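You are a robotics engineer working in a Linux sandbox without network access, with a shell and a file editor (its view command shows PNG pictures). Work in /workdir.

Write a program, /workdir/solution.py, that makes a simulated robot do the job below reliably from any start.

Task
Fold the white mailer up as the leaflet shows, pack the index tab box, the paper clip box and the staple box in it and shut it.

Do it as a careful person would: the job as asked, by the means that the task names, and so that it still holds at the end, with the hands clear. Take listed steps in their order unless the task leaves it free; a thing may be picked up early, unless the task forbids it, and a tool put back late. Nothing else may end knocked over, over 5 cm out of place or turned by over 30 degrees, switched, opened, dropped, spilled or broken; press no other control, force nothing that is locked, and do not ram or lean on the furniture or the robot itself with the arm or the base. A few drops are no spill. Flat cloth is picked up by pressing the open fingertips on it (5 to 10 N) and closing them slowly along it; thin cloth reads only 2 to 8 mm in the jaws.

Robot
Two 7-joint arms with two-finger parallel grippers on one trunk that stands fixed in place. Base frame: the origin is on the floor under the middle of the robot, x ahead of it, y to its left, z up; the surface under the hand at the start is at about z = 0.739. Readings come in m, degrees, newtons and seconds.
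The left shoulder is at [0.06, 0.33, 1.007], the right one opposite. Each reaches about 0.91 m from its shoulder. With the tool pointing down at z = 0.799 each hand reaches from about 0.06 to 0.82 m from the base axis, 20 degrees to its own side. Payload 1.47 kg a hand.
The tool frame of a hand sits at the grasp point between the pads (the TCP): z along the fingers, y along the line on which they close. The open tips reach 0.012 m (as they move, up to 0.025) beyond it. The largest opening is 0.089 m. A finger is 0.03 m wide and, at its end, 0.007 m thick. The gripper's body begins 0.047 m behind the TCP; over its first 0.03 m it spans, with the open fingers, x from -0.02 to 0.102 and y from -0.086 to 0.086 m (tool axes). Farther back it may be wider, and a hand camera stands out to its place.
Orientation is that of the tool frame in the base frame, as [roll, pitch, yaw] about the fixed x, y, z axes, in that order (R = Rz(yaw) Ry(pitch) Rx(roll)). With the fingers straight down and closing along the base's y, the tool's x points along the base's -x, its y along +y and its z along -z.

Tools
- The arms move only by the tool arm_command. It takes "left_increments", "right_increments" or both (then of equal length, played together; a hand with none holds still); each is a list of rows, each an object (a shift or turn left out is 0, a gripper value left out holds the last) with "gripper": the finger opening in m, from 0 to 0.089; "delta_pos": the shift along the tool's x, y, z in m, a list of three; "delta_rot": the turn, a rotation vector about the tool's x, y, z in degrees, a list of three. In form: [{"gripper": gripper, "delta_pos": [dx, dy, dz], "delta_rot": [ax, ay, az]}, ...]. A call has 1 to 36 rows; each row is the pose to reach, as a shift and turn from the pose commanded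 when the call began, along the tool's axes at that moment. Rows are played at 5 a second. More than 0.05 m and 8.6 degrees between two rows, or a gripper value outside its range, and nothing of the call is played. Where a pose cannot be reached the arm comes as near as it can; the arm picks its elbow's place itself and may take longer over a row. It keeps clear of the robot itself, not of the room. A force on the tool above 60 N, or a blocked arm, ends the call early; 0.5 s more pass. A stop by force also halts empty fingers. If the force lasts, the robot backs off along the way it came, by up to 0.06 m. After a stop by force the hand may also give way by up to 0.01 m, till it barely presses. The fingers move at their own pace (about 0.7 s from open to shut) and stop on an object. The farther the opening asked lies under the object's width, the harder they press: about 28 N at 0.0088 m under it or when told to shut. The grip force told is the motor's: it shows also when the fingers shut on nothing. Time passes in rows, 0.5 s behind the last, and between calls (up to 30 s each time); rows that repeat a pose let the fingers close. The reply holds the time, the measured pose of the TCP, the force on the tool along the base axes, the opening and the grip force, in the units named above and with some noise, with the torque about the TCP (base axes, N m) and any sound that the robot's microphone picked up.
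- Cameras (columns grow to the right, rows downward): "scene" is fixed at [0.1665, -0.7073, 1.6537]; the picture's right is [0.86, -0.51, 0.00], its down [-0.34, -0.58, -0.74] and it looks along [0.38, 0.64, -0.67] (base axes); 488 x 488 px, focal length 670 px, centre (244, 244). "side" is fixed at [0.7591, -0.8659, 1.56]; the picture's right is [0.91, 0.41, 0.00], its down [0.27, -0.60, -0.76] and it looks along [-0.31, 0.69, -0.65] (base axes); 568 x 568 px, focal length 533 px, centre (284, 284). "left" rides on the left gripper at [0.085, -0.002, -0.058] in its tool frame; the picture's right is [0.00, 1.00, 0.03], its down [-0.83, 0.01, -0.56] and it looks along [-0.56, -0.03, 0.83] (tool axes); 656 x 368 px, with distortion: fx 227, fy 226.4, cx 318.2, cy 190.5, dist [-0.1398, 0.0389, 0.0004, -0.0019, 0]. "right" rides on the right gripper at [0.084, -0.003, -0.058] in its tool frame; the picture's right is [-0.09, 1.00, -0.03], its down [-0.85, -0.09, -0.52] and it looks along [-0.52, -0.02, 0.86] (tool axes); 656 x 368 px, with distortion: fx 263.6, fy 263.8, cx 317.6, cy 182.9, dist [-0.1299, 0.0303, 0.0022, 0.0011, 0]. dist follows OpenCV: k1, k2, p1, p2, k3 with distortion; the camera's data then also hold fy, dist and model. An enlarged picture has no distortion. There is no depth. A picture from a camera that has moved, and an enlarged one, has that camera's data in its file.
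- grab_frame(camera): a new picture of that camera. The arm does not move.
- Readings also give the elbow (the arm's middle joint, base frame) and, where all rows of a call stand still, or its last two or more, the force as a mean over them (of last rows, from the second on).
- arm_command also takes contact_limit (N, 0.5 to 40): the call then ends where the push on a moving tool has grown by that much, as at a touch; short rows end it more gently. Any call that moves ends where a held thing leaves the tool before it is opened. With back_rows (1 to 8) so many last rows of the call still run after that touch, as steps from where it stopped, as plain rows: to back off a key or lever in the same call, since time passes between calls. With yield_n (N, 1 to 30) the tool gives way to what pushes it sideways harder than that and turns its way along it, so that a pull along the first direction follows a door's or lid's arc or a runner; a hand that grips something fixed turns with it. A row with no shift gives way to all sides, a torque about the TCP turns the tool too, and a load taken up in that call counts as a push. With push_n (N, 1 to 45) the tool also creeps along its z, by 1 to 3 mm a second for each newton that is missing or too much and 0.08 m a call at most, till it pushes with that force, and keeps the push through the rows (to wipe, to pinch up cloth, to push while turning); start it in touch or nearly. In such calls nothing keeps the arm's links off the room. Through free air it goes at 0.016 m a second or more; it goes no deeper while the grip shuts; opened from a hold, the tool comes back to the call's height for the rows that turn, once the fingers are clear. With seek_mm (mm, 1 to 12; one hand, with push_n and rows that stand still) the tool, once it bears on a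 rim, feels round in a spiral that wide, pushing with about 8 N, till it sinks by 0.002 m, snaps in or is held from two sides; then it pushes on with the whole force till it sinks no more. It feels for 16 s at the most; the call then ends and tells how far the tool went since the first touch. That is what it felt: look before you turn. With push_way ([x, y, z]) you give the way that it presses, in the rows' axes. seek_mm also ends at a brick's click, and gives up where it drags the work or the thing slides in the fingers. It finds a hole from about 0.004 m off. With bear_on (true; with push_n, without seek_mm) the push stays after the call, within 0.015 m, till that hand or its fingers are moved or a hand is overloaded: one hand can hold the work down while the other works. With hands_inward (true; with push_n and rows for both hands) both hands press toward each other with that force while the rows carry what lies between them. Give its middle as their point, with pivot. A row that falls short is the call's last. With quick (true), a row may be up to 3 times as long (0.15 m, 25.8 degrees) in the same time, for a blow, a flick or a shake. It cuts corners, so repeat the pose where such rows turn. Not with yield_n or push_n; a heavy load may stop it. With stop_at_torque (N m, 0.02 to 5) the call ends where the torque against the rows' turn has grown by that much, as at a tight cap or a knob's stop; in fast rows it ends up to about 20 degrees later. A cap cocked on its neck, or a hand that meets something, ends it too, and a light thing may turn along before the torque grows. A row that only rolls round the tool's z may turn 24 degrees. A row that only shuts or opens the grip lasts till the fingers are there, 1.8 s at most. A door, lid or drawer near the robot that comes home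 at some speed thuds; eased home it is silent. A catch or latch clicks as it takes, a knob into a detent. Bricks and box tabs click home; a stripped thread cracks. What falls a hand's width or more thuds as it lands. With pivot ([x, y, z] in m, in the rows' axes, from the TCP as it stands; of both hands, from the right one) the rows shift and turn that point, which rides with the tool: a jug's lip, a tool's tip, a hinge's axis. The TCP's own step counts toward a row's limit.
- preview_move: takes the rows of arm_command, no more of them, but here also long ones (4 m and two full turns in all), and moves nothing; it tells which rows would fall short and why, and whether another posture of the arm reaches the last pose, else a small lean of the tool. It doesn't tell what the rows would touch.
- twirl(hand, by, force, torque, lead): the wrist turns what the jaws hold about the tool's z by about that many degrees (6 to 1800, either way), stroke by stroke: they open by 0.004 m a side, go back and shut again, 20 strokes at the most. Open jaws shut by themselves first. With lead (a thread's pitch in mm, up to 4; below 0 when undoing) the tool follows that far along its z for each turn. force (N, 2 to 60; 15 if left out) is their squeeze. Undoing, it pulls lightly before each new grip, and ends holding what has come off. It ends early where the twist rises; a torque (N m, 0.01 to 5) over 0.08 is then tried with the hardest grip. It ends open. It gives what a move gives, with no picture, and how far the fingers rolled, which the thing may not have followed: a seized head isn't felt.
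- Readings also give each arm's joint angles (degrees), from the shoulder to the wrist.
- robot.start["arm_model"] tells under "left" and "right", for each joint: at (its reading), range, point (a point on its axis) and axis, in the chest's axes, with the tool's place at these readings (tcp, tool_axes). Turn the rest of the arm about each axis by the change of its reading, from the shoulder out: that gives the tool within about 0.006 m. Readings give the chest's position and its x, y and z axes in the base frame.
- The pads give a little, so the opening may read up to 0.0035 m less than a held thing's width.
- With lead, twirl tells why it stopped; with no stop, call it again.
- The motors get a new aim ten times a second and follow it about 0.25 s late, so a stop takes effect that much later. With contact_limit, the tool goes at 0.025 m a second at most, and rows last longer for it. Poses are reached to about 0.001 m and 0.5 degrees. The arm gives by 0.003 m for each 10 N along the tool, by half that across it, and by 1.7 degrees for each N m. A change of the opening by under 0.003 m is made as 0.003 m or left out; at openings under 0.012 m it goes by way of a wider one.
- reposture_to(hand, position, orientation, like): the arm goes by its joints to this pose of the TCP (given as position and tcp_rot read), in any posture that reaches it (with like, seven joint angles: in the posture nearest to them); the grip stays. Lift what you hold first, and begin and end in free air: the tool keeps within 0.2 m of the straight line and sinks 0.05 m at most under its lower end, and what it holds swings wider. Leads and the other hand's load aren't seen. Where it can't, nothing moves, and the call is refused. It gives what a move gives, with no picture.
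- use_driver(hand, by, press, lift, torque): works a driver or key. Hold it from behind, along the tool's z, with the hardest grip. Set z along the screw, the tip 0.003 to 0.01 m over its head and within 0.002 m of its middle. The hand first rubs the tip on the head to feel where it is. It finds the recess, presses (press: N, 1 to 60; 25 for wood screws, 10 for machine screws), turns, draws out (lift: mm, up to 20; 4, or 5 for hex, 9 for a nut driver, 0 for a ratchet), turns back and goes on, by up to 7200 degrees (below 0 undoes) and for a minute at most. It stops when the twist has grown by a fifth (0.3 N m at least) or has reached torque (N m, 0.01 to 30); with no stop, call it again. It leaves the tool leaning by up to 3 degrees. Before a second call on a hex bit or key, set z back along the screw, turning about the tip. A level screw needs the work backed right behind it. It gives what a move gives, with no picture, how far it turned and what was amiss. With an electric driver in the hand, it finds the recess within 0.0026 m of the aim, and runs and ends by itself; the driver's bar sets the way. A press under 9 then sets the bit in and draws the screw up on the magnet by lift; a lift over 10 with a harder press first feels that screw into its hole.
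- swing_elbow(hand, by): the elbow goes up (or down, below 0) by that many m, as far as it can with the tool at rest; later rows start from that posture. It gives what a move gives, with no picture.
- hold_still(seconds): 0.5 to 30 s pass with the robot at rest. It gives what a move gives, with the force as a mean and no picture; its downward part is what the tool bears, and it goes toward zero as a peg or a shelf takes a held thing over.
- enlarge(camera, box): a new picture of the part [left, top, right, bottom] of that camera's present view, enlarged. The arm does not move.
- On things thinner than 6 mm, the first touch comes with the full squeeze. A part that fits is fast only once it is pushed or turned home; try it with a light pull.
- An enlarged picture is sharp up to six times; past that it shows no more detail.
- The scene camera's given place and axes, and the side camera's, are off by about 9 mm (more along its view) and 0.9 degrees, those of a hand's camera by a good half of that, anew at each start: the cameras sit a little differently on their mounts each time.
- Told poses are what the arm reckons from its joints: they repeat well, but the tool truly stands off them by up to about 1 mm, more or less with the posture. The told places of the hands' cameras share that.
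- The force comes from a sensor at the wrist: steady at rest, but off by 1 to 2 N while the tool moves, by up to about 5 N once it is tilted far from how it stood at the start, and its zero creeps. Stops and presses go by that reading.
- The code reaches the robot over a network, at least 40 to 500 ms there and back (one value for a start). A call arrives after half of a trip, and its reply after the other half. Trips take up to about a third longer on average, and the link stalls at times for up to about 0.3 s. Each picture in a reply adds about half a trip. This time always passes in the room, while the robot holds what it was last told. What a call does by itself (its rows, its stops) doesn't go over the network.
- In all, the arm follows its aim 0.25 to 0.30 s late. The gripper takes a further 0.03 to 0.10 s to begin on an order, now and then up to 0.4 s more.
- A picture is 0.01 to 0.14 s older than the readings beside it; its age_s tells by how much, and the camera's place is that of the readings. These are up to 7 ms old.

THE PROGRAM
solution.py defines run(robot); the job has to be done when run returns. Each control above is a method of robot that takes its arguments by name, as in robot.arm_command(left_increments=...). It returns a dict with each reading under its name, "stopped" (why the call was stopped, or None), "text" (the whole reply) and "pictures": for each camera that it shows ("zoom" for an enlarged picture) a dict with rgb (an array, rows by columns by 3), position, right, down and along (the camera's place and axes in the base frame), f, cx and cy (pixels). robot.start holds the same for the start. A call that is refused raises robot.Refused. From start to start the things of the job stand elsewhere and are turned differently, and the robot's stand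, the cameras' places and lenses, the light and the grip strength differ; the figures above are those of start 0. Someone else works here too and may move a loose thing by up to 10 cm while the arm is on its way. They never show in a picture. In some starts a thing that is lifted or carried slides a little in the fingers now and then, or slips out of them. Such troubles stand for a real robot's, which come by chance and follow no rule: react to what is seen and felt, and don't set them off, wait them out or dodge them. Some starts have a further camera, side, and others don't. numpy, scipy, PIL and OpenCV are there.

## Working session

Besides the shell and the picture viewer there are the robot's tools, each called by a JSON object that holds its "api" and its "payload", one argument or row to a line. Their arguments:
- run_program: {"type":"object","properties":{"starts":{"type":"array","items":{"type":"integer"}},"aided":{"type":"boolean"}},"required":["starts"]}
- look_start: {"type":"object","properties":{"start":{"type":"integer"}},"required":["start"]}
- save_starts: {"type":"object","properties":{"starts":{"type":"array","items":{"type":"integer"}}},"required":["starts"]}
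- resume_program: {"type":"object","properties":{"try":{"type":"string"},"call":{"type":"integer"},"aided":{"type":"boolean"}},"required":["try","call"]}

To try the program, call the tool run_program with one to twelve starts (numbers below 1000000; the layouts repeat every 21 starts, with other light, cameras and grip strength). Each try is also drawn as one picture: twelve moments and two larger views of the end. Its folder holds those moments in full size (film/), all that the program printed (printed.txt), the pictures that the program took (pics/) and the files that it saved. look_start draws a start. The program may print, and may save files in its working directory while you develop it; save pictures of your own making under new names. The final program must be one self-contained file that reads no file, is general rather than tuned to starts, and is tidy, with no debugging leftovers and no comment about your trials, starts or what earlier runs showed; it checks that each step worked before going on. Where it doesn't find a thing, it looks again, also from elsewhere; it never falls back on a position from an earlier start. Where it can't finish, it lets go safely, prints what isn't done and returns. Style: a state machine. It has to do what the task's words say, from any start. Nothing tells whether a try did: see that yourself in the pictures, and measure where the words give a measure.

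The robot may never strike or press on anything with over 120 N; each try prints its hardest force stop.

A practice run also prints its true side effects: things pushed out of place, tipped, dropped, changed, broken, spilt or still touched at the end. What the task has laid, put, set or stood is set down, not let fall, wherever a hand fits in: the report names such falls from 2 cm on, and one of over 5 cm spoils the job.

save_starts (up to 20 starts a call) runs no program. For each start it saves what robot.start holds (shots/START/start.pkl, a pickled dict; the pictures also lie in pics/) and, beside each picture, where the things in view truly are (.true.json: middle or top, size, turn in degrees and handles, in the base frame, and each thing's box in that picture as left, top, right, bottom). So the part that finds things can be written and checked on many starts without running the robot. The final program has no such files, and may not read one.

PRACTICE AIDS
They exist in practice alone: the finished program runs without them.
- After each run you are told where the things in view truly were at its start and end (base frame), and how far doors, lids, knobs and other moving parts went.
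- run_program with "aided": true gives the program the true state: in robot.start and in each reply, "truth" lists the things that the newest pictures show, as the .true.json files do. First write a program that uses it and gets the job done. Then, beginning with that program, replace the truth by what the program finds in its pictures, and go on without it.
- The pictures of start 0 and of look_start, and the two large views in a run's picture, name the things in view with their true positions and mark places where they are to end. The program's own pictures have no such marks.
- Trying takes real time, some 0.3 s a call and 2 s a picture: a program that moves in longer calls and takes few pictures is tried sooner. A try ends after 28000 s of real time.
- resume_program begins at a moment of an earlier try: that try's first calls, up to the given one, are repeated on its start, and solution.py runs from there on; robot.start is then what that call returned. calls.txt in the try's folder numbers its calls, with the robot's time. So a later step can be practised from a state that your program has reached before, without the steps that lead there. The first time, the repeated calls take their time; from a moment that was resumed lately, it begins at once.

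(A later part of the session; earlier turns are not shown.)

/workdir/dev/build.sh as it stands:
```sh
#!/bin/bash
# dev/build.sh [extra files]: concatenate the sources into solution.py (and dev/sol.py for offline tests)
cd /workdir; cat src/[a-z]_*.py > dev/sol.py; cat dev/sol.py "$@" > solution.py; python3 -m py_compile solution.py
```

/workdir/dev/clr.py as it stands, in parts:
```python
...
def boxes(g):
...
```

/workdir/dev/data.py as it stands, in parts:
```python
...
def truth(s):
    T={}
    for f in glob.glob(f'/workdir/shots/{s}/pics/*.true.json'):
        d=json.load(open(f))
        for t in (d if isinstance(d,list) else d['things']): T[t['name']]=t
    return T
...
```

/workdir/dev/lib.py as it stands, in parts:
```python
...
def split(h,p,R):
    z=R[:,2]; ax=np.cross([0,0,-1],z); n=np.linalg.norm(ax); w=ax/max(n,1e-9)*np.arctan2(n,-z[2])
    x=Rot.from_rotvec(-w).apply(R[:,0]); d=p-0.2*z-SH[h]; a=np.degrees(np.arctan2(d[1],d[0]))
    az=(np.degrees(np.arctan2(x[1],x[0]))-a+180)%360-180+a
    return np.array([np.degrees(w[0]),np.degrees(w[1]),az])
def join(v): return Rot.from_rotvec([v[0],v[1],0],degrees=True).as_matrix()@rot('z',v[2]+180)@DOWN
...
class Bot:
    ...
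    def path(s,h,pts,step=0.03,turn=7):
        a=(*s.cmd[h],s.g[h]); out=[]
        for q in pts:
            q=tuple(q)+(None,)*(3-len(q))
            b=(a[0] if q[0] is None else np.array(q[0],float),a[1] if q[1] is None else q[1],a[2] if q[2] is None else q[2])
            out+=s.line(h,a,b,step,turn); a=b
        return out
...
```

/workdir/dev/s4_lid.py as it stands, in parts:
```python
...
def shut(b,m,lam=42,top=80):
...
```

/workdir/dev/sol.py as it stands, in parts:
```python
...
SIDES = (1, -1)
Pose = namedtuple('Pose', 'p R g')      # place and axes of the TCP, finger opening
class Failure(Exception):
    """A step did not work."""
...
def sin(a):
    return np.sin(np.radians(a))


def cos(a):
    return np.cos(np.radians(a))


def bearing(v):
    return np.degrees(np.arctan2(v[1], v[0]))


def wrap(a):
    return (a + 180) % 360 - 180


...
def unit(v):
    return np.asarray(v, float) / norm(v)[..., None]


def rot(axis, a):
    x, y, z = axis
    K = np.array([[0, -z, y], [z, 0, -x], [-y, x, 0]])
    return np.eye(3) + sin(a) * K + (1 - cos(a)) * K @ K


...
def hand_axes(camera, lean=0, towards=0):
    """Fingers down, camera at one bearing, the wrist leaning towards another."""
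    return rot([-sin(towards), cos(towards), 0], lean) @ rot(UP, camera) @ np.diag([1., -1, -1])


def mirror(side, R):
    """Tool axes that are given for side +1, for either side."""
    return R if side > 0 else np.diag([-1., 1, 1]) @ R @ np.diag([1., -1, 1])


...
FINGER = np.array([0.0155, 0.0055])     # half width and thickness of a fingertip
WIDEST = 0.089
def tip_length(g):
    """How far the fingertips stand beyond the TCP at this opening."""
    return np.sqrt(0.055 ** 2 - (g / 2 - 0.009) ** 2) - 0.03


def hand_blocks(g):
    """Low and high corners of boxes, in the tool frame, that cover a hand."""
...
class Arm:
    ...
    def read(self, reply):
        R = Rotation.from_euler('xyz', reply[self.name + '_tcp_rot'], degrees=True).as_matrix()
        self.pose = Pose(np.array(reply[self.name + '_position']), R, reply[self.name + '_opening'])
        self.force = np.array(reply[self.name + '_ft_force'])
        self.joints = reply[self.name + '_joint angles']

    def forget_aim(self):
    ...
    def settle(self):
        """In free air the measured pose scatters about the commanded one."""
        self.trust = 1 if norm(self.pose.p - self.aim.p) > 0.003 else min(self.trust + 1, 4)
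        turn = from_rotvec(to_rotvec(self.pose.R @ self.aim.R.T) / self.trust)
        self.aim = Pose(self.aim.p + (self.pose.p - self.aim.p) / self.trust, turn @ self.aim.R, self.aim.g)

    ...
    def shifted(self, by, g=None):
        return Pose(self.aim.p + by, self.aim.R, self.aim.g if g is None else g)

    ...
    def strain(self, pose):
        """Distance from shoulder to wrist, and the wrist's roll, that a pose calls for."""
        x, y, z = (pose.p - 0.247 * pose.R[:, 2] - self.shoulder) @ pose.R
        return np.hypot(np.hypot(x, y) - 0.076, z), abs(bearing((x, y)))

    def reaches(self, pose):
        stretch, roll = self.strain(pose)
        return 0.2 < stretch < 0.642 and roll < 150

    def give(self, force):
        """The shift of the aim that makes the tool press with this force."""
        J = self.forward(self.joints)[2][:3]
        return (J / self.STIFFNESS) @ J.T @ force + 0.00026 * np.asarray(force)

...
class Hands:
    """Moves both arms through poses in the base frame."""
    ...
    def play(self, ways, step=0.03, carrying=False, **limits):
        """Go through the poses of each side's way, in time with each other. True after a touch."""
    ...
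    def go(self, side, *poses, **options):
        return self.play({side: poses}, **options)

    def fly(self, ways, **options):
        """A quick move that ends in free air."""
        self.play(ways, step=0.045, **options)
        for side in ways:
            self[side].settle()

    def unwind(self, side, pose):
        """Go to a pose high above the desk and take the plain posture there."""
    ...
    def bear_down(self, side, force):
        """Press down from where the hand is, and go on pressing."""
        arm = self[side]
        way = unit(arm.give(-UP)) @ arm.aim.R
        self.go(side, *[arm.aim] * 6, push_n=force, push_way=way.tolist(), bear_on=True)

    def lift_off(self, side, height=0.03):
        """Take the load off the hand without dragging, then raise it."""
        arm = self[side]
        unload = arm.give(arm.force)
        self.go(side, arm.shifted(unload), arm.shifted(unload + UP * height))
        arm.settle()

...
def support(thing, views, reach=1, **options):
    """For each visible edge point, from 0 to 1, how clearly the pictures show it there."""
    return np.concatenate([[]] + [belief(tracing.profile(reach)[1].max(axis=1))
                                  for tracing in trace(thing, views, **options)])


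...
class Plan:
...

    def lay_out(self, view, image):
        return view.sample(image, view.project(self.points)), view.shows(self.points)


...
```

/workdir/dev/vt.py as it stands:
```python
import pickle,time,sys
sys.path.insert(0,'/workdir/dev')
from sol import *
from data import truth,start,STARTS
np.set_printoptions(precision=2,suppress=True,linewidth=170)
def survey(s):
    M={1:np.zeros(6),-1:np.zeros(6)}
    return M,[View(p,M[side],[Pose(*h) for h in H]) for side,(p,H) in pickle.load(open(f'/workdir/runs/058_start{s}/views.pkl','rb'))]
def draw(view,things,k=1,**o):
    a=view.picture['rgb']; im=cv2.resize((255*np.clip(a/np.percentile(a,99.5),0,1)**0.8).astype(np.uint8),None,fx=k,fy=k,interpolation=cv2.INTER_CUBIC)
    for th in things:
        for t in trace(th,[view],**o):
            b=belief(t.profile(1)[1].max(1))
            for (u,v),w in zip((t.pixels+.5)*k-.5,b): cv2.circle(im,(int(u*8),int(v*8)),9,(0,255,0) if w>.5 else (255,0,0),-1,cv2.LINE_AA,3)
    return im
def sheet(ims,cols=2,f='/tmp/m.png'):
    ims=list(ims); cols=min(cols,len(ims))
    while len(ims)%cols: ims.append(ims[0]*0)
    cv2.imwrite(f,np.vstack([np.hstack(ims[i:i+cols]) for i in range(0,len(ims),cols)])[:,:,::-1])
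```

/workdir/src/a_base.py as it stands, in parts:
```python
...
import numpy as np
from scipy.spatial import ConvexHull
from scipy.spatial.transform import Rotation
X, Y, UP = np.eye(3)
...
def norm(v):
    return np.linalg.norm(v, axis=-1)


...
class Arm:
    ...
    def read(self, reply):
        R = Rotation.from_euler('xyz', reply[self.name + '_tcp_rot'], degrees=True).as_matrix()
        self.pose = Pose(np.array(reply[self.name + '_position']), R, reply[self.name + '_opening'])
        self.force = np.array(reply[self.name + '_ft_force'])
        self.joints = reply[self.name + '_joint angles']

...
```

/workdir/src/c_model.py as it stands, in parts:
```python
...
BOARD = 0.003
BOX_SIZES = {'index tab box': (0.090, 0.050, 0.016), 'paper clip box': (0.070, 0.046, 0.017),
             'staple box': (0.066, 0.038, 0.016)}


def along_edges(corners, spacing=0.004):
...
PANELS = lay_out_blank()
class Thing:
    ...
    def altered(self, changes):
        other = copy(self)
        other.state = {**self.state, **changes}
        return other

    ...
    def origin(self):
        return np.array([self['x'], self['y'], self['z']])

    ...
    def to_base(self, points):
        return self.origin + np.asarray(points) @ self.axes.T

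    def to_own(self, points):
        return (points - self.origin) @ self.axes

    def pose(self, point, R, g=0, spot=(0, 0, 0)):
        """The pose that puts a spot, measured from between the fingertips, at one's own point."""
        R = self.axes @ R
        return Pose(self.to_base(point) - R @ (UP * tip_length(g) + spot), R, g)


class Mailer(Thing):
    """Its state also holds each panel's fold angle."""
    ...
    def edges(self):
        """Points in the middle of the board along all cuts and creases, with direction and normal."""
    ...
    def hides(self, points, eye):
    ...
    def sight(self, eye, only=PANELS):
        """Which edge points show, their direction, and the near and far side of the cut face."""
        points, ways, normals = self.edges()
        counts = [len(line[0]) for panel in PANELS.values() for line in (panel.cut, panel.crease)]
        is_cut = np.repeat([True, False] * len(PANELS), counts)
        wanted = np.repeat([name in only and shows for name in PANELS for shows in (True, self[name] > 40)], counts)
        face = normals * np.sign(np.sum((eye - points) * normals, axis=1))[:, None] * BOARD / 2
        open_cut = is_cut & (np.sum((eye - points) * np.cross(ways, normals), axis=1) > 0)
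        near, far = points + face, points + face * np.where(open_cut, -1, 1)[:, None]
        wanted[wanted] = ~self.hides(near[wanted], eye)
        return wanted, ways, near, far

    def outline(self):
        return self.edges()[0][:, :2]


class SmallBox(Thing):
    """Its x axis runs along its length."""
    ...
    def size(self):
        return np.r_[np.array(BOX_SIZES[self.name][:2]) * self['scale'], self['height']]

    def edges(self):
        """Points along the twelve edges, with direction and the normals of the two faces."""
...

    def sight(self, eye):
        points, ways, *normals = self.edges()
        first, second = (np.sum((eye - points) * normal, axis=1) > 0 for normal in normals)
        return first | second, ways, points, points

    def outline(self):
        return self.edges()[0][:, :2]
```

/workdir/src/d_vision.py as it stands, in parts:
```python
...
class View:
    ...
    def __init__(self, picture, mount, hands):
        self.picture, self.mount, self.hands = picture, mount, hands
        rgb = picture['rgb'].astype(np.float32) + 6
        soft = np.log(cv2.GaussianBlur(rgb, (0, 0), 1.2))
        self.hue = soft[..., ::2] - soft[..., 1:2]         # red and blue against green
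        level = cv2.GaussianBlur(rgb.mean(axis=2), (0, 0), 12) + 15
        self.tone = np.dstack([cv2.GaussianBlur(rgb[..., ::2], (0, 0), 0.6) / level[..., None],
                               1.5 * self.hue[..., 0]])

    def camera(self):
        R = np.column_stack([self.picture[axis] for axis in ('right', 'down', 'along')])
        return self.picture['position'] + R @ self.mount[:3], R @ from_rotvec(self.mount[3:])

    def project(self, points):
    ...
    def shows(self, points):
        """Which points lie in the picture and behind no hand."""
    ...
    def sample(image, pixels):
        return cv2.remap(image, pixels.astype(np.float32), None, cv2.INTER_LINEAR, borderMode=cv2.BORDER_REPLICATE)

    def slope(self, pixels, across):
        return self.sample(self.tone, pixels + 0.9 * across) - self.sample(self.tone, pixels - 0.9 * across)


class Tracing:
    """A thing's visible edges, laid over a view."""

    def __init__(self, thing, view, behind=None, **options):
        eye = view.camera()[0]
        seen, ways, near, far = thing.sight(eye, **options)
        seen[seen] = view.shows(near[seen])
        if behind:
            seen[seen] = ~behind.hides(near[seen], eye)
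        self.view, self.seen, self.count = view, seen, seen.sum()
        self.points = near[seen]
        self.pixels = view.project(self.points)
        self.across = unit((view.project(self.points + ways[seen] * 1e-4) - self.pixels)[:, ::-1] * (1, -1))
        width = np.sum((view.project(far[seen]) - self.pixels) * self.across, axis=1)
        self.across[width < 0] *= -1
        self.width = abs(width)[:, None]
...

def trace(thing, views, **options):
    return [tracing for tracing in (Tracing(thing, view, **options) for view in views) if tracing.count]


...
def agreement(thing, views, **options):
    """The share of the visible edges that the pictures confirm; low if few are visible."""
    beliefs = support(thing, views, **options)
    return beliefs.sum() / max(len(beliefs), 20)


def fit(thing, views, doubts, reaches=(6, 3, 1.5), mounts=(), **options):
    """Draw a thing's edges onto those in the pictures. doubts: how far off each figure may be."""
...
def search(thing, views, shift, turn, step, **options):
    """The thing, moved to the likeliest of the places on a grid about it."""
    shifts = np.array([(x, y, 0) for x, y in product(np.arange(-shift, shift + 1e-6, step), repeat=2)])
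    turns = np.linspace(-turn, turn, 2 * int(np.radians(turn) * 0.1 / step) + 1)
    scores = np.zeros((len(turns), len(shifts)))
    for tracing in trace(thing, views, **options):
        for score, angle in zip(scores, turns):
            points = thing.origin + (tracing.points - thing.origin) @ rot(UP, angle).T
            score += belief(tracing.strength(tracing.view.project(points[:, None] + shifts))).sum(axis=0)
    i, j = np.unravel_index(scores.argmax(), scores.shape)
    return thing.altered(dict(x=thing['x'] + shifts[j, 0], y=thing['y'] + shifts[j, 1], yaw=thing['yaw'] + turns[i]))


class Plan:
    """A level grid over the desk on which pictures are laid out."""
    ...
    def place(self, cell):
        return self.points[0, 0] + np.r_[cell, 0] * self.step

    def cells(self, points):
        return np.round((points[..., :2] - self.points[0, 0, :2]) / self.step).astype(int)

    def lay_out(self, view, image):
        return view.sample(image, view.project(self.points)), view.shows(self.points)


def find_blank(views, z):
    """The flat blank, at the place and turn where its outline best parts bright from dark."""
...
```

View /tmp/m.png

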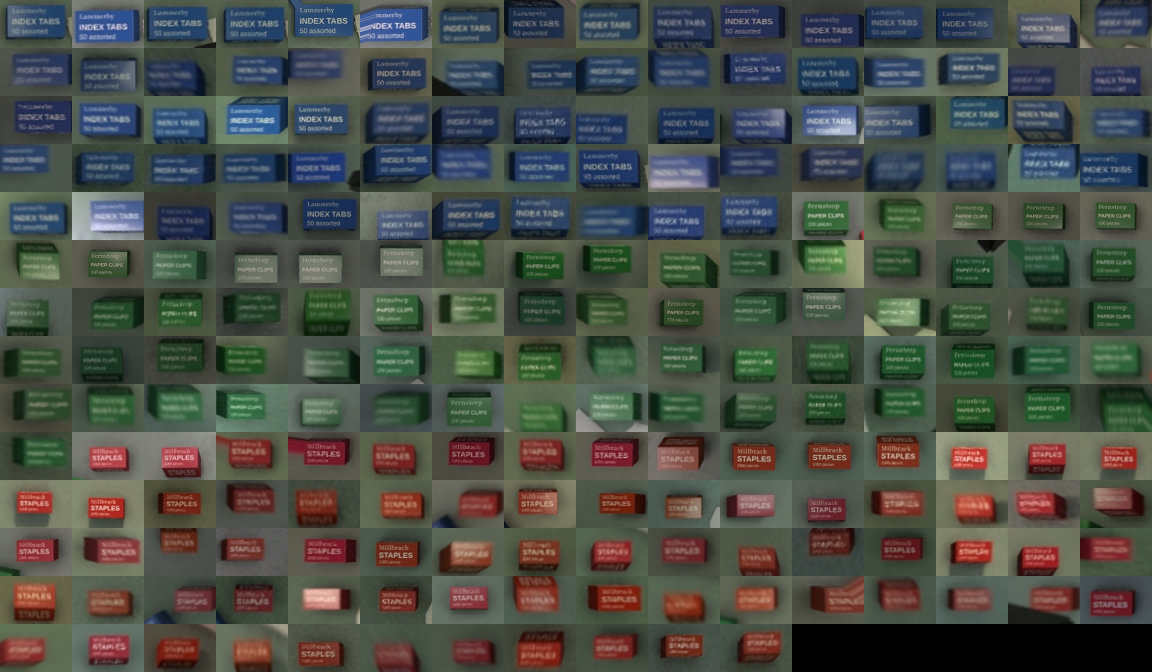

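```bash
cd /workdir && python3 - <<'E'
s=open('src/d_vision.py').read()
s=s.replace("""    turns = np.linspace(-turn, turn, 2 * int(np.radians(turn) * 0.1 / step) + 1)
""","""    radius = np.median(norm(thing.outline() - thing.origin[:2]))
    turns = np.linspace(-turn, turn, 2 * int(np.radians(turn) * radius / step) + 3)
""")
s+='''

def against_desk(view, mailer):
    """The picture's hue and log brightness, less those of the desk round the mailer."""
    x, y = np.mgrid[0.3:0.8:0.015, -0.36:0.45:0.015].reshape(2, -1)
    points = np.c_[x, y, np.full_like(x, mailer['z'])]
    points = points[view.shows(points) & ~mailer.hides(points, view.camera()[0])]
    colour = np.dstack([view.hue, np.log(cv2.blur(view.picture['rgb'].mean(axis=2, dtype=np.float32), (3, 3)) + 6)])
    desk = view.sample(colour, view.project(points)[None]) if len(points) > 30 else colour
    return colour - np.median(desk, axis=(0, 1))


def find_box(known, views, mailer):
    """The likeliest place of a small box, by its colour and edges, and how sure that is."""
    tints = [np.clip(against_desk(view, mailer)[..., :2] @ BOX_HUES[known.name], 0, 0.3) for view in views]
    plan, spots = Plan(known['z'] + 0.012, 0.005), []
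    for view, tint in zip(views, tints):
        laid = np.multiply(*plan.lay_out(view, tint))
        blobs = cv2.GaussianBlur(laid, (0, 0), 2.5) - 1.3 * cv2.GaussianBlur(laid, (0, 0), 9)
        for _ in range(2):
            _, peak, _, cell = cv2.minMaxLoc(blobs)
            cv2.circle(blobs, cell, 12, 0, -1)
            spots.append((peak, plan.place(cell), view))
    guesses = [known.altered({})]
    for peak, (x, y, _), view in sorted(spots, key=lambda spot: -spot[0])[:4]:
        turned = [search(known.altered(dict(x=x, y=y, yaw=yaw)), [view], 0.021, 12, 0.003) for yaw in range(0, 180, 30)]
        guesses += sorted(turned, key=lambda box: agreement(box, [view], reach=2))[-2:]

    def sureness(box):
        fit(box, views, dict(x=0.005, y=0.005, yaw=6, scale=0.05), behind=mailer)
        skin = 0.85 * box.edges()[0] + 0.15 * box.to_base(UP * box['height'])
        colour = max([np.percentile(view.sample(tint, view.project(skin)[None]), 70)
                      for view, tint in zip(views, tints) if view.shows(skin).mean() > 0.5], default=0)
        return agreement(box, views, behind=mailer) * min(1, colour / 0.12) * (abs(box['scale'] - 1) < 0.15)

    return max(((box, sureness(box)) for box in guesses), key=lambda guess: guess[1])


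def desk_margin(views, mailer, boxes):
    """A plan, and on it the distance to the desk's rim or to anything that is no part of the job."""
    plan = Plan(mailer['z'], 0.005)
    votes = 0
    for view in views:
        colour, shown = plan.lay_out(view, against_desk(view, mailer))
        even = cv2.morphologyEx(colour[..., 2], cv2.MORPH_GRADIENT, np.ones((3, 3))) < 0.2
        bare = even & (norm(colour[..., :2] * (1.5, 1)) < 0.17) & (abs(colour[..., 2] - 0.15) < 0.8)
        votes = votes + shown * np.where(bare, 1, -1)
    desk = (votes > 0).astype(np.uint8)
    for thing in [mailer, *boxes]:
        hull = cv2.convexHull(plan.cells(thing.outline()))
        cv2.fillConvexPoly(desk, hull, 1)
        cv2.polylines(desk, [hull], True, 1, 5)
    desk = cv2.morphologyEx(desk, cv2.MORPH_OPEN, np.ones((5, 5)))
    labels = cv2.connectedComponents(desk)[1]
    desk = binary_fill_holes(labels == labels[tuple(plan.cells(mailer.origin)[::-1])])
    return plan, cv2.distanceTransform(desk.astype(np.uint8), cv2.DIST_L2, 5) * plan.step
'''
open('src/d_vision.py','w').write(s)
s=open('src/c_model.py').read()
s=s.replace("""0.038, 0.016)}
""","""0.038, 0.016)}
BOX_HUES = {'index tab box': (-0.3, 0.95), 'paper clip box': (-0.75, -0.65), 'staple box': (0.7, 0)}
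""")
open('src/c_model.py','w').write(s)
s=open('src/a_base.py').read()
s=s.replace("from scipy.spatial import","from scipy.ndimage import binary_fill_holes\nfrom scipy.spatial import")
open('src/a_base.py','w').write(s)
E
dev/build.sh; cat > /tmp/t.py <<'E'
import sys; sys.path.insert(0,'/workdir/dev')
from vt import *
ims=[]
for s in (8,11,12,19):
    M,V=survey(s); m=find_blank(V[:2],0.742); T=truth(s)
    fit(m,V,dict(x=.02,y=.02,z=.01,yaw=3),(12,8,5,3,1.5,1.5),M.values()); B=[]
    for k in BOX_SIZES:
        t0=time.time(); b,c=find_box(SmallBox(k,0,0,m['z'],0),V,m); t=T[k]; B.append(b)
        fit(b,V,dict(x=.003,y=.003,yaw=2,scale=.03,height=.0015),(2,1.5))
        print(s,k[:5],'%.2f'%c,(b.origin-t['centre'])[:2]*1000,'%.1f'%((b['yaw']-t['yaw']+90)%180-90),(b.size-t['size'])*1000,'%.1fs'%(time.time()-t0),end=' ')
        for v in V:
            b1,c=find_box(b.altered(dict(x=0)),[v],m); print('%.1f/%d'%(c,min(99,norm(b1.origin-b.origin)*1000)),end=' ')
        print()
    pl,d=desk_margin(V,m,B); L=[pl.lay_out(v,v.picture['rgb']) for v in V]
    im=np.nan_to_num(np.nanmedian([np.where(sh[...,None],a,np.nan) for a,sh in L],axis=0)); im=np.clip(im*1.5,0,255).astype(np.uint8); im[(d>0)&(d<.007)]=(255,0,0); im[abs(d-.06)<.003]=(255,255,0)
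    ims.append(cv2.resize(im.transpose(1,0,2)[::-1,::-1],None,fx=2,fy=2))
sheet(ims)
E
python3 /tmp/t.py 2>&1 | grep -v -i nan
```

```text
8 index 0.93 [-0.32  0.78] 0.5 [-1.04 -0.69 -0.4 ] 1.6s 0.9/0 0.9/0 0.9/2 0.9/0 0.9/0 0.1/99 0.9/0 0.8/10 
8 paper 0.95 [ 0.93 -1.42] 0.3 [-0.41  0.01 -0.7 ] 1.4s 0.1/99 1.0/0 0.1/99 0.1/99 0.1/99 1.0/0 0.1/99 0.0/99 
8 stapl 0.97 [ 0.24 -2.23] 0.1 [-0.61 -0.66 -0.36] 1.4s 0.5/99 1.0/0 0.6/99 0.3/99 0.6/99 0.5/99 0.5/99 1.0/0 
11 index 0.92 [ 1.35 -1.4 ] 0.0 [-0.47 -0.49 -0.06] 1.5s 0.0/99 0.0/99 0.9/0 1.0/0 0.9/0 0.2/99 0.3/99 0.4/99 
11 paper 0.92 [-1.19 -0.38] -0.8 [-0.72 -1.1   0.26] 1.6s 0.9/0 0.9/0 0.0/99 0.9/1 0.1/99 0.9/0 0.9/0 0.9/0 
11 stapl 0.97 [ 0.23 -1.88] 0.1 [-1.54 -0.59 -0.48] 1.6s 1.0/1 1.0/0 1.0/1 1.0/1 1.0/1 1.0/1 0.5/99 0.6/99 
12 index 0.89 [-3.31 -3.18] -1.3 [-8.03 -4.57  0.34] 1.6s 0.6/19 0.2/99 0.9/5 0.8/9 0.1/99 0.8/9 0.3/99 0.2/99 
12 paper 0.91 [-0.57 -1.04] -0.5 [-1.32 -0.89 -0.22] 1.5s 0.9/0 0.4/8 0.2/99 0.4/0 0.2/99 0.6/0 0.1/99 0.9/0 
12 stapl 0.97 [-0.16  0.66] -0.4 [-0.63 -0.64  0.28] 1.6s 1.0/0 1.0/0 1.0/0 0.4/99 1.0/0 0.4/99 1.0/1 1.0/1 
19 index 0.92 [ 1.87 -0.4 ] 0.6 [-1.19 -0.88 -1.13] 1.6s 0.8/27 0.9/1 0.6/99 0.5/99 0.6/99 0.4/99 0.7/99 0.7/10 
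19 paper 0.96 [0.73 0.14] -0.1 [-1.76 -1.16  0.67] 1.5s 0.0/99 0.3/99 0.9/0 1.0/0 0.5/99 1.0/0 0.1/99 0.3/99 
19 stapl 0.98 [0.21 0.53] -0.5 [-1.23 -1.01  0.46] 1.5s 1.0/0 1.0/0 1.0/0 0.5/99 1.0/0 0.6/99 1.0/0 1.0/1 
```

View /tmp/m.png

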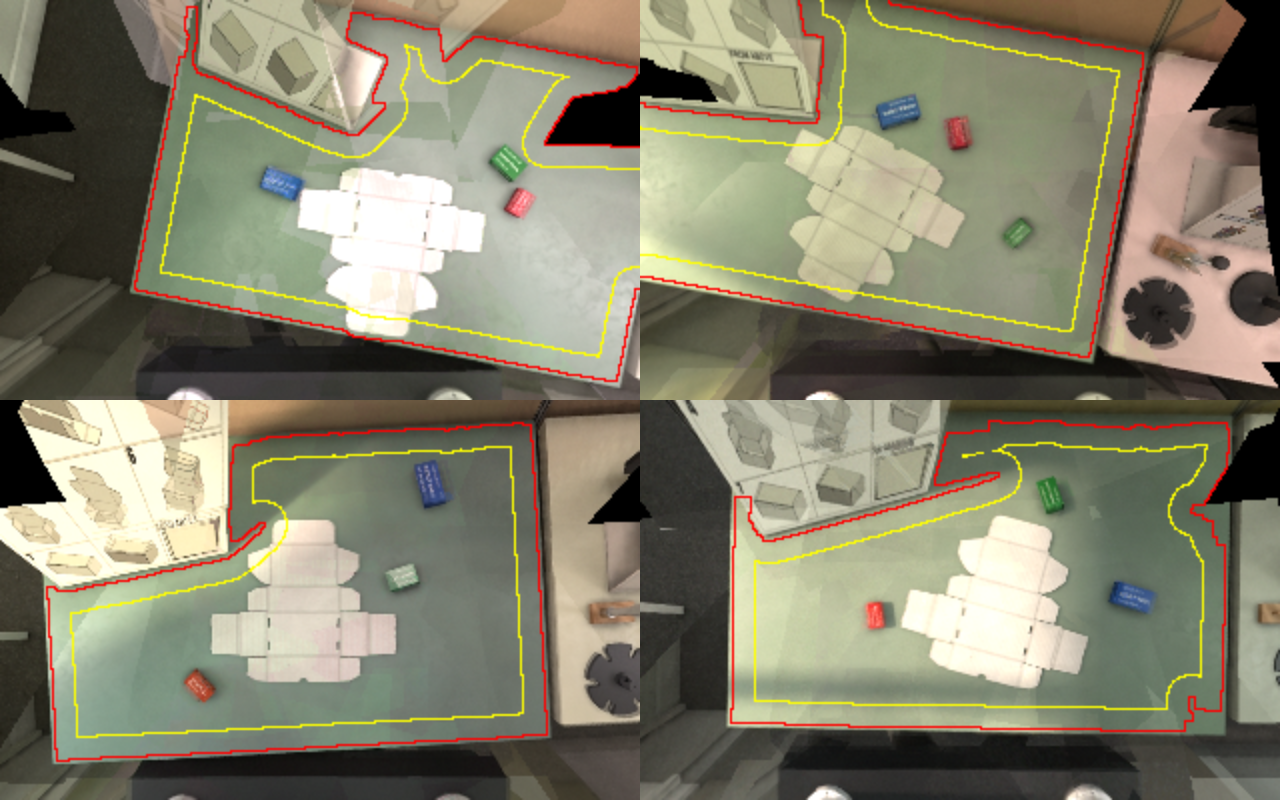

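```bash
cd /workdir && python3 - <<'E'
s=open('src/d_vision.py').read()
s=s.replace('''def trace(thing, views, **options):
    return [tracing for tracing in (Tracing(thing, view, **options) for view in views) if tracing.count]
''','''class Silhouette(Tracing):
    """A small box's outline: its colour has to end there."""

    def __init__(self, box, view, behind):
        super().__init__(box, view, behind)
        self.tint = view.tint(box.name, behind)

    def strength(self, pixels):
        across = self.across[:, None]
        inside, outside, *beyond = (self.view.sample(self.tint, pixels + by * across) for by in (-1.2, 1.2, 4, 7, 11))
        edge = 0.4 * norm(self.view.slope(pixels, across)) + np.maximum(inside - outside, 0)
        return edge * np.clip(1.5 - np.max(beyond, axis=0) / 0.14, 0, 1)


def trace(thing, views, **options):
    kind = Silhouette if isinstance(thing, SmallBox) else Tracing
    return [tracing for tracing in (kind(thing, view, **options) for view in views) if tracing.count]
''')
a=s.index('def against_desk'); b=s.index('def desk_margin')
s=s[:a]+'''def sureness(box, views, mailer):
    """From 0 to 1: the pictures show the box's outline, and its colour within."""
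    tracings = [tracing for tracing in trace(box, views, behind=mailer) if tracing.count > 25]
    colours = [np.percentile(t.view.sample(t.tint, (t.pixels - 3 * t.across)[None]), 75) for t in tracings]
    return agreement(box, views, behind=mailer) * min(1, max(colours, default=0) / 0.15) * (abs(box['scale'] - 1) < 0.15)


def find_box(known, views, mailer):
    """The likeliest place of a small box."""
    plan, spots = Plan(known['z'] + 0.012, 0.005), []
    for view in views:
        laid = np.multiply(*plan.lay_out(view, np.clip(view.tint(known.name, mailer), 0, 0.3)))
        blobs = cv2.GaussianBlur(laid, (0, 0), 2.5) - 1.3 * cv2.GaussianBlur(laid, (0, 0), 9)
        for _ in range(2):
            _, peak, _, cell = cv2.minMaxLoc(blobs)
            cv2.circle(blobs, cell, 12, 0, -1)
            spots.append((peak, plan.place(cell), view))
    guesses = [known.altered({})]
    for peak, (x, y, _), view in sorted(spots, key=lambda spot: -spot[0])[:4]:
        tried = [search(known.altered(dict(x=x, y=y, yaw=yaw, scale=scale)), [view], 0.021, 12, 0.003, behind=mailer)
                 for yaw, scale in product(range(0, 180, 30), (0.95, 1.04))]
        guesses += sorted(tried, key=lambda box: agreement(box, [view], behind=mailer))[-2:]
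    for box in guesses:
        fit(box, views, dict(x=0.005, y=0.005, yaw=6, scale=0.05), behind=mailer)
    return max(guesses, key=lambda box: sureness(box, views, mailer))


'''+s[b:]
s=s.replace("against_desk(view, mailer)","view.against_desk(mailer)")
s=s.replace('''        return self.sample(self.tone, pixels + 0.9 * across) - self.sample(self.tone, pixels - 0.9 * across)
''','''        return self.sample(self.tone, pixels + 0.9 * across) - self.sample(self.tone, pixels - 0.9 * across)

    def against_desk(self, mailer):
        """The picture's colour less that of the desk round the mailer."""
        if self.desk is None:
            x, y = np.mgrid[0.3:0.85:0.015, -0.36:0.45:0.015].reshape(2, -1)
            points = np.c_[x, y, np.full_like(x, mailer['z'])]
            points = points[self.shows(points) & ~mailer.hides(points, self.camera()[0])]
            colours = self.sample(self.colour, self.project(points)[None]) if len(points) > 30 else self.colour
            self.desk = np.median(colours, axis=(0, 1))
        return self.colour - self.desk

    def tint(self, name, mailer):
        """How much each pixel has of a small box's colour."""
        if name not in self.tints:
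            self.tints[name] = self.against_desk(mailer)[..., :2] @ np.float32(BOX_HUES[name])
        return self.tints[name]
''')
s=s.replace('''        soft = np.log(cv2.GaussianBlur(rgb, (0, 0), 1.2))
        self.hue = soft[..., ::2] - soft[..., 1:2]         # red and blue against green
''','''        red, green, blue = cv2.split(np.log(cv2.GaussianBlur(rgb, (0, 0), 1.2)))
        self.colour = np.dstack([red - green, blue - green, green])
        self.desk, self.tints = None, {}
''').replace("1.5 * self.hue[..., 0]])","1.5 * (red - green)])").replace("np.ones((3, 3))) < 0.2","np.ones((3, 3))) < 0.3")
open('src/d_vision.py','w').write(s)
s=open('src/c_model.py').read()
s=s.replace('''    def sight(self, eye):
        points, ways, *normals''','''    def sight(self, eye):
        """Which edge points make up the outline, their direction, and points just outside them."""
        points, ways, *normals''').replace("return first | second, ways, points, points","return first ^ second, ways, points, points + sum(normals) * 1e-4")
open('src/c_model.py','w').write(s)
E
dev/build.sh; cat > /tmp/t.py <<'E'
import sys; sys.path.insert(0,'/workdir/dev')
from vt import *
ims=[]
for s in (8,11,12,19):
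    M,V=survey(s); m=find_blank(V[:2],0.742); T=truth(s)
    fit(m,V,dict(x=.02,y=.02,z=.01,yaw=3),(12,8,5,3,1.5,1.5),M.values()); B=[]
    for k in BOX_SIZES:
        t0=time.time(); b=find_box(SmallBox(k,0,0,m['z'],0),V,m); c=sureness(b,V,m); t=T[k]; B.append(b)
        print(s,k[:5],'%.2f'%c,(b.origin-t['centre'])[:2]*1000,'%.1f'%((b['yaw']-t['yaw']+90)%180-90),(b.size-t['size'])*1000,'%.1fs'%(time.time()-t0),end=' ')
        for v in V:
            b1=find_box(b.altered(dict(x=0)),[v],m); c=sureness(b1,[v],m); print('%.1f/%d%s'%(c,min(99,norm(b1.origin-b.origin)*1000),'' if v.shows(b.edges()[0]).mean()>.9 else '-'),end=' ')
        print()
E
python3 /tmp/t.py 2>&1 | grep -v -i nan
```

```text
8 index 0.96 [-0.21  0.88] 0.4 [-2.17 -1.32  1.  ] 1.8s 1.0/1 1.0/0 1.0/1- 1.0/0- 1.0/0 0.1/99- 1.0/0 1.0/4- 
8 paper 0.97 [ 0.98 -1.79] 0.3 [-0.99 -0.37 -1.  ] 1.7s 0.1/99- 1.0/0 0.1/99- 0.1/99- 0.1/99- 1.0/0- 0.1/99- 0.0/99- 
8 stapl 0.97 [ 0.29 -2.44] -0.1 [-1.26 -1.03  0.  ] 1.7s 0.4/99- 1.0/0 0.4/99- 0.4/99- 0.4/99- 0.3/99- 0.3/99- 1.0/0 
11 index 0.94 [ 1.84 -1.36] 0.4 [-2.04 -1.35  1.  ] 1.8s 0.0/99- 0.0/99- 0.9/0 1.0/1 0.9/1 0.2/99- 0.2/99- 0.3/99- 
11 paper 0.93 [-1.52 -0.28] -0.6 [-0.48 -0.95 -1.  ] 1.8s 0.9/2 0.9/0 0.0/99- 0.9/2 0.0/99- 1.0/0 0.9/1 0.9/0 
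11 stapl 0.98 [ 0.31 -1.62] -0.4 [-4.28 -2.16  1.  ] 1.8s 1.0/1 1.0/0- 1.0/1 1.0/0 1.0/1 1.0/1 0.3/99- 0.4/99- 
12 index 0.96 [ 0.23 -0.6 ] -0.1 [-2.45 -1.47  1.  ] 1.8s 0.5/28- 0.2/99- 0.7/9 1.0/0 0.0/99- 1.0/0 0.2/99- 0.2/99- 
12 paper 0.85 [-0.69 -1.21] -0.4 [-1.   -0.69  0.  ] 1.7s 0.9/0 0.8/0 0.1/99- 0.8/0 0.1/99- 0.8/0 0.0/99- 0.9/0- 
12 stapl 0.96 [-0.41  0.85] -0.6 [-1.4  -1.08  0.  ] 1.7s 1.0/2- 0.9/1 1.0/0 0.4/99- 1.0/0 0.5/99- 1.0/1 1.0/1- 
19 index 0.95 [ 1.74 -1.44] 0.1 [-2.12 -1.4  -1.  ] 1.8s 0.8/11- 1.0/0 0.3/99- 0.3/99- 0.4/99- 0.0/99- 0.5/99- 0.6/6 
19 paper 0.98 [1.24 0.2 ] 0.2 [-3.33 -2.19  1.  ] 1.7s 0.0/99- 0.3/99- 1.0/0- 1.0/0 0.3/99- 1.0/1 0.0/99- 0.2/99- 
19 stapl 0.98 [0.2  0.37] -0.3 [-1.46 -1.14  0.  ] 1.8s 1.0/0 1.0/1 1.0/0 0.3/99- 1.0/1 0.4/99- 1.0/0 1.0/3- 
```

```bash
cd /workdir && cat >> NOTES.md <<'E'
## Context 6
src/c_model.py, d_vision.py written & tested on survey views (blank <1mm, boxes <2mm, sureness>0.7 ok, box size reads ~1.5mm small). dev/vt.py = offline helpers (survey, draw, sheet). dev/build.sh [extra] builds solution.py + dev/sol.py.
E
python3 - <<'E'
s=open('src/c_model.py').read()
s=s.replace('''    def pose(self, point, R, g=0, spot=(0, 0, 0)):
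        """The pose that puts a spot, measured from between the fingertips, at one's own point."""
        R = self.axes @ R
        return Pose(self.to_base(point) - R @ (UP * tip_length(g) + spot), R, g)
''','''    def pose(self, point, R, g=0, spot=(0, 0, 0), side=1):
        """The pose that puts a spot, measured from between the fingertips, at one's own point.

        For side -1 it is the mirror image of that pose."""
        tcp = point - R @ (UP * tip_length(g) + spot)
        return Pose(self.to_base(tcp * (side, 1, 1)), self.axes @ mirror(side, R), g)

    def outline(self):
        return self.edges()[0][:, :2]
''').replace('''        return wanted, ways, near, far

    def outline(self):
        return self.edges()[0][:, :2]
''','''        return wanted, ways, near, far
''').replace('''sum(normals) * 1e-4

    def outline(self):
        return self.edges()[0][:, :2]
''','''sum(normals) * 1e-4
''')
open('src/c_model.py','w').write(s)
s=open('src/a_base.py').read()
s=s.replace("""        self.joints = reply[self.name + '_joint angles']
""","""        self.squeeze = reply[self.name + '_grasp_force']
        self.joints = reply[self.name + '_joint angles']
""")
open('src/a_base.py','w').write(s)
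s=open('src/d_vision.py').read()
s=s.replace('''    def lay_out(self, view, image):''','''    def read(self, layer, points):
        column, row = np.clip(self.cells(points), 0, np.array(layer.shape[::-1]) - 1).T
        return layer[row, column]

    def distance_to(self, outlines):
        """For each cell, how far it is from the nearest hull of these sets of points."""
        free = np.ones(self.points.shape[:2], np.uint8)
        for outline in outlines:
            cv2.fillConvexPoly(free, cv2.convexHull(self.cells(outline)), 0)
        return cv2.distanceTransform(free, cv2.DIST_L2, 5) * self.step

    def lay_out(self, view, image):''')
a=s.index('def desk_margin')
s=s[:a]+'''def desk_margin(plan, views, mailer, boxes):
    """For each cell, how far it is from the desk's rim and from all that is no part of the job."""
    votes = 0
    for view in views:
        colour, shown = plan.lay_out(view, view.against_desk(mailer))
        even = cv2.morphologyEx(colour[..., 2], cv2.MORPH_GRADIENT, np.ones((3, 3))) < 0.3
        bare = even & (norm(colour[..., :2] * (1.5, 1)) < 0.17) & (abs(colour[..., 2] - 0.15) < 0.8)
        votes = votes + shown * np.where(bare, 1, -1)
    desk = (votes > 0) | (plan.distance_to(thing.outline() for thing in [mailer, *boxes]) < 0.015)
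    labels = cv2.connectedComponents(cv2.morphologyEx(desk.astype(np.uint8), cv2.MORPH_OPEN, np.ones((5, 5))))[1]
    desk = binary_fill_holes(labels == plan.read(labels, mailer.origin))
    return cv2.distanceTransform(desk.astype(np.uint8), cv2.DIST_L2, 5) * plan.step
'''
open('src/d_vision.py','w').write(s)
E
cat > src/e_scene.py <<'E'


class Scene:
    """What is known of the mailer, the boxes and the desk, kept up to date from pictures."""
    VIEWPOINTS = [((0.48, 0.25, 1.08), (0, 25, 180)), ((0.56, 0.2, 1.03), (75, 15, 230)),
                  ((0.55, 0.3, 1.02), (-70, 45, 130)), ((0.55, 0.17, 1.0), (0, 0, 0)),
                  ((0.62, 0.2, 1.08), (0, 50, 180)), ((0.42, 0.45, 1.05), (30, 30, 200))]
    SURE = 0.65

    def __init__(self, hands):
        self.hands = hands
        self.mailer = self.plan = self.margin = None
        self.boxes, self.views = {}, []

    def look_round(self):
        """Take the hands from one high viewpoint to the next; yields all views so far."""
        self.views = []
        for place, axes in self.VIEWPOINTS:
            poses = {side: Pose(np.multiply(place, (1, side, 1)), hand_axes(*np.multiply(axes, (side, 1, side))), 0)
                     for side in SIDES}
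            if self.views:
                self.hands.fly({side: [pose] for side, pose in poses.items()})
            else:
                for side, pose in poses.items():
                    self.hands.unwind(side, pose)
            self.views = self.views + self.hands.look(*SIDES)
            yield self.views

    def survey(self):
        """Find everything. The flat blank also shows how the cameras sit and how high the desk is."""
        for views in self.look_round():
            if len(views) < 8:
                continue
            mailer = self.mailer = find_blank(views[:2] + views[6:], 0.74)
            fit(mailer, views, dict(x=0.02, y=0.02, z=0.01, yaw=3), (12, 8, 5, 3, 1.5, 1.5),
                [self.hands[side].mount for side in SIDES])
            self.boxes = {name: find_box(SmallBox(name, 0, 0, mailer['z'], 0), views, mailer) for name in BOX_SIZES}
            if min(agreement(mailer, views), *(sureness(box, views, mailer) for box in self.boxes.values())) > self.SURE:
                self.plan = Plan(mailer['z'], 0.005)
                self.margin = desk_margin(self.plan, views, mailer, self.boxes.values())
                return
        raise Failure('the flat mailer and the three boxes were not all found')

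    def locate(self):
        """Look where the mailer is now. Returns how far it was from where it was thought to be."""
        self.views = self.hands.look(*SIDES)
        doubts = {name: 4 for name in PANELS if self.mailer[name]}
        doubts.update(x=0.005, y=0.005, yaw=3)
        for grid in (0.003, 0, 0.003), (0.024, 8, 0.003), (0.11, 24, 0.005):
            found = search(self.mailer, self.views, *grid)
            fit(found, self.views, doubts, (10, 6, 3, 1.5))
            if agreement(found, self.views) > self.SURE:
                moved = norm(found.to_base(X / 10) - self.mailer.to_base(X / 10))
                self.mailer.state.update(found.state)
                return moved
        raise Failure('the mailer is not where it was')

    def measure(self, name, low, high, along=()):
        """A panel's fold angle in the latest views, from its edges and those of panels that go along."""
        def score(angle):
            return np.sum(support(self.mailer.altered({name: angle}), self.views, 1.5, only=[name, *along]) - 0.45)

        self.mailer.state[name] = max(np.arange(low, high, 1.5), key=score)
        return self.mailer[name]

    def locate_box(self, name, views):
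        """Whether these views show a box for sure; its place is then brought up to date."""
        box = find_box(self.boxes[name], views, self.mailer)
        if sureness(box, views, self.mailer) > self.SURE:
            self.boxes[name] = box
        return self.boxes[name] is box

    def approach(self, ways):
        """Fly along ways(), and follow the mailer if it has been moved in the meantime."""
        self.hands.fly(ways())
        for _ in range(3):
            if self.locate() < 0.005:
                return
            self.hands.fly({side: way[-1:] for side, way in ways().items()})
        raise Failure('the mailer does not keep still')

    def ready(self, side):
        """Where a hand waits beside the mailer, clear of all panels and with a good view of them."""
        return self.mailer.pose([0.21, -0.07, 0.12], hand_axes(-90, 45, 0), side=side)
E
cat > src/f_fold.py <<'E'


# ---------------------------------------------------------------- bringing the blank into place

PIVOT = np.array([0, 0.04, 0])          # the middle of the smallest circle round the blank
WORK_PLACE, WORK_YAW = np.array([0.49, 0]), 90


def pad_pose(mailer, point, R, outwards, g, side=1):
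    """The pose that sets the lower edge of the outer finger's pad at a point."""
    return mailer.pose(point, R, g, Y * g / 2 * np.sign(R[:, 1] @ outwards), side)


def way_to_work_place(mailer):
    """The blank at each step of sliding to the work place and then turning there."""
    start = mailer.to_base(PIVOT)[:2]
    turn = wrap(WORK_YAW - mailer['yaw'])
    steps = [(place, 0) for place in np.linspace(start, WORK_PLACE, int(norm(WORK_PLACE - start) / 0.015) + 2)]
    steps += [(WORK_PLACE, angle) for angle in np.linspace(0, turn, int(abs(turn) / 5) + 2)]
    way = []
    for place, angle in steps:
        x, y = place - (rot(UP, mailer['yaw'] + angle) @ PIVOT)[:2]
        way.append(mailer.altered(dict(x=x, y=y, yaw=mailer['yaw'] + angle)))
    return way


def feel_desk(hands, poses):
    """Lower open fingers from these poses till they touch the desk. Returns how far each went."""
    hands.play({side: [pose._replace(p=pose.p + UP * z) for z in (0.008, 0.003)] for side, pose in poses.items()})
    free = {side: hands[side].force[2] for side in poses}
    depths, feeling = dict.fromkeys(poses, -0.0014), list(poses)
    for _ in range(9):
        for side in feeling:
            depths[side] += 0.0007
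        hands.play({side: [poses[side]._replace(p=poses[side].p - UP * depths[side])] for side in feeling})
        feeling = [side for side in feeling if hands[side].force[2] - free[side] < 1.2]
        if not feeling:
            return depths
    raise Failure('the fingers did not meet the desk')


def place_blank(scene, hands):
    """Cage the blank between two finger pads in opposite inside corners, and steer it."""
    mailer = scene.mailer

    def cage(blank, side, corner, flips, gap=0, z=0):
        corner = side * np.r_[corner, 0]
        R = hand_axes(flips[side > 0] - 45 * corner[0] * corner[1], 6, bearing(corner))
        return pad_pose(blank, corner * (0.153 + gap, 0.067 + gap, 0) + UP * z, R, corner, 0.06)

    def workable(way, *grip):
        return list(takewhile(lambda blank: all(hands[side].reaches(cage(blank, side, *grip)) for side in SIDES)
                              and (blank.axes @ np.r_[grip[0] * np.array([0.153, 0.067]), 0])[1] > 0.05, way))

    for _ in range(5):
        if norm(mailer.to_base(PIVOT)[:2] - WORK_PLACE) < 0.012 and abs(wrap(mailer['yaw'] - WORK_YAW)) < 4:
            return
        grip = max(product(product(SIDES, SIDES), product((0, 180), repeat=2)), key=lambda grip: (
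            len(workable(way_to_work_place(mailer), *grip)),
            -sum(np.dot(hands[side].strain(cage(mailer, side, *grip)), (500, 1)) ** 2 for side in SIDES)))
        scene.approach(lambda: {side: [cage(mailer, side, *grip, 0.008, z) for z in (0.12, 0.04)] for side in SIDES})
        way = workable(way_to_work_place(mailer), *grip)
        if not way:
            continue
        depths = feel_desk(hands, {side: cage(mailer, side, *grip, 0.008) for side in SIDES})
        hands.play({side: [cage(blank, side, *grip, 0, 0.0007 - depths[side]) for blank in way] for side in SIDES})
        mailer.state.update(way[-1].state)
        hands.fly({side: [cage(mailer, side, *grip, 0.004), cage(mailer, side, *grip, 0.008, 0.12)] for side in SIDES})
        scene.locate()
    raise Failure('the blank did not come to the work place')


# ---------------------------------------------------------------- folding the tray

def hold_pose(mailer, side, spot, R, z=0):
    """Shut fingers on the flat board."""
    return mailer.pose([*spot, BOARD + FINGER @ abs(R[2, :2]) + z], R, side=side)


def hold_down(scene, hands, side, spot, R, force=30):
    hands.go(side, *(hold_pose(scene.mailer, side, spot, R, z) for z in (0.008, 0.002, -0.001)), step=0.012)
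    hands.bear_down(side, force)


def hold_side_panel(scene, hands, side):
    """Let one hand pin the blank down by its flat side panel, and bring the other one to wait."""
    mailer, spot, R = scene.mailer, (0.146, 0), hand_axes(-90, 45, 0)
    if hands[side].bearing_on:
        return
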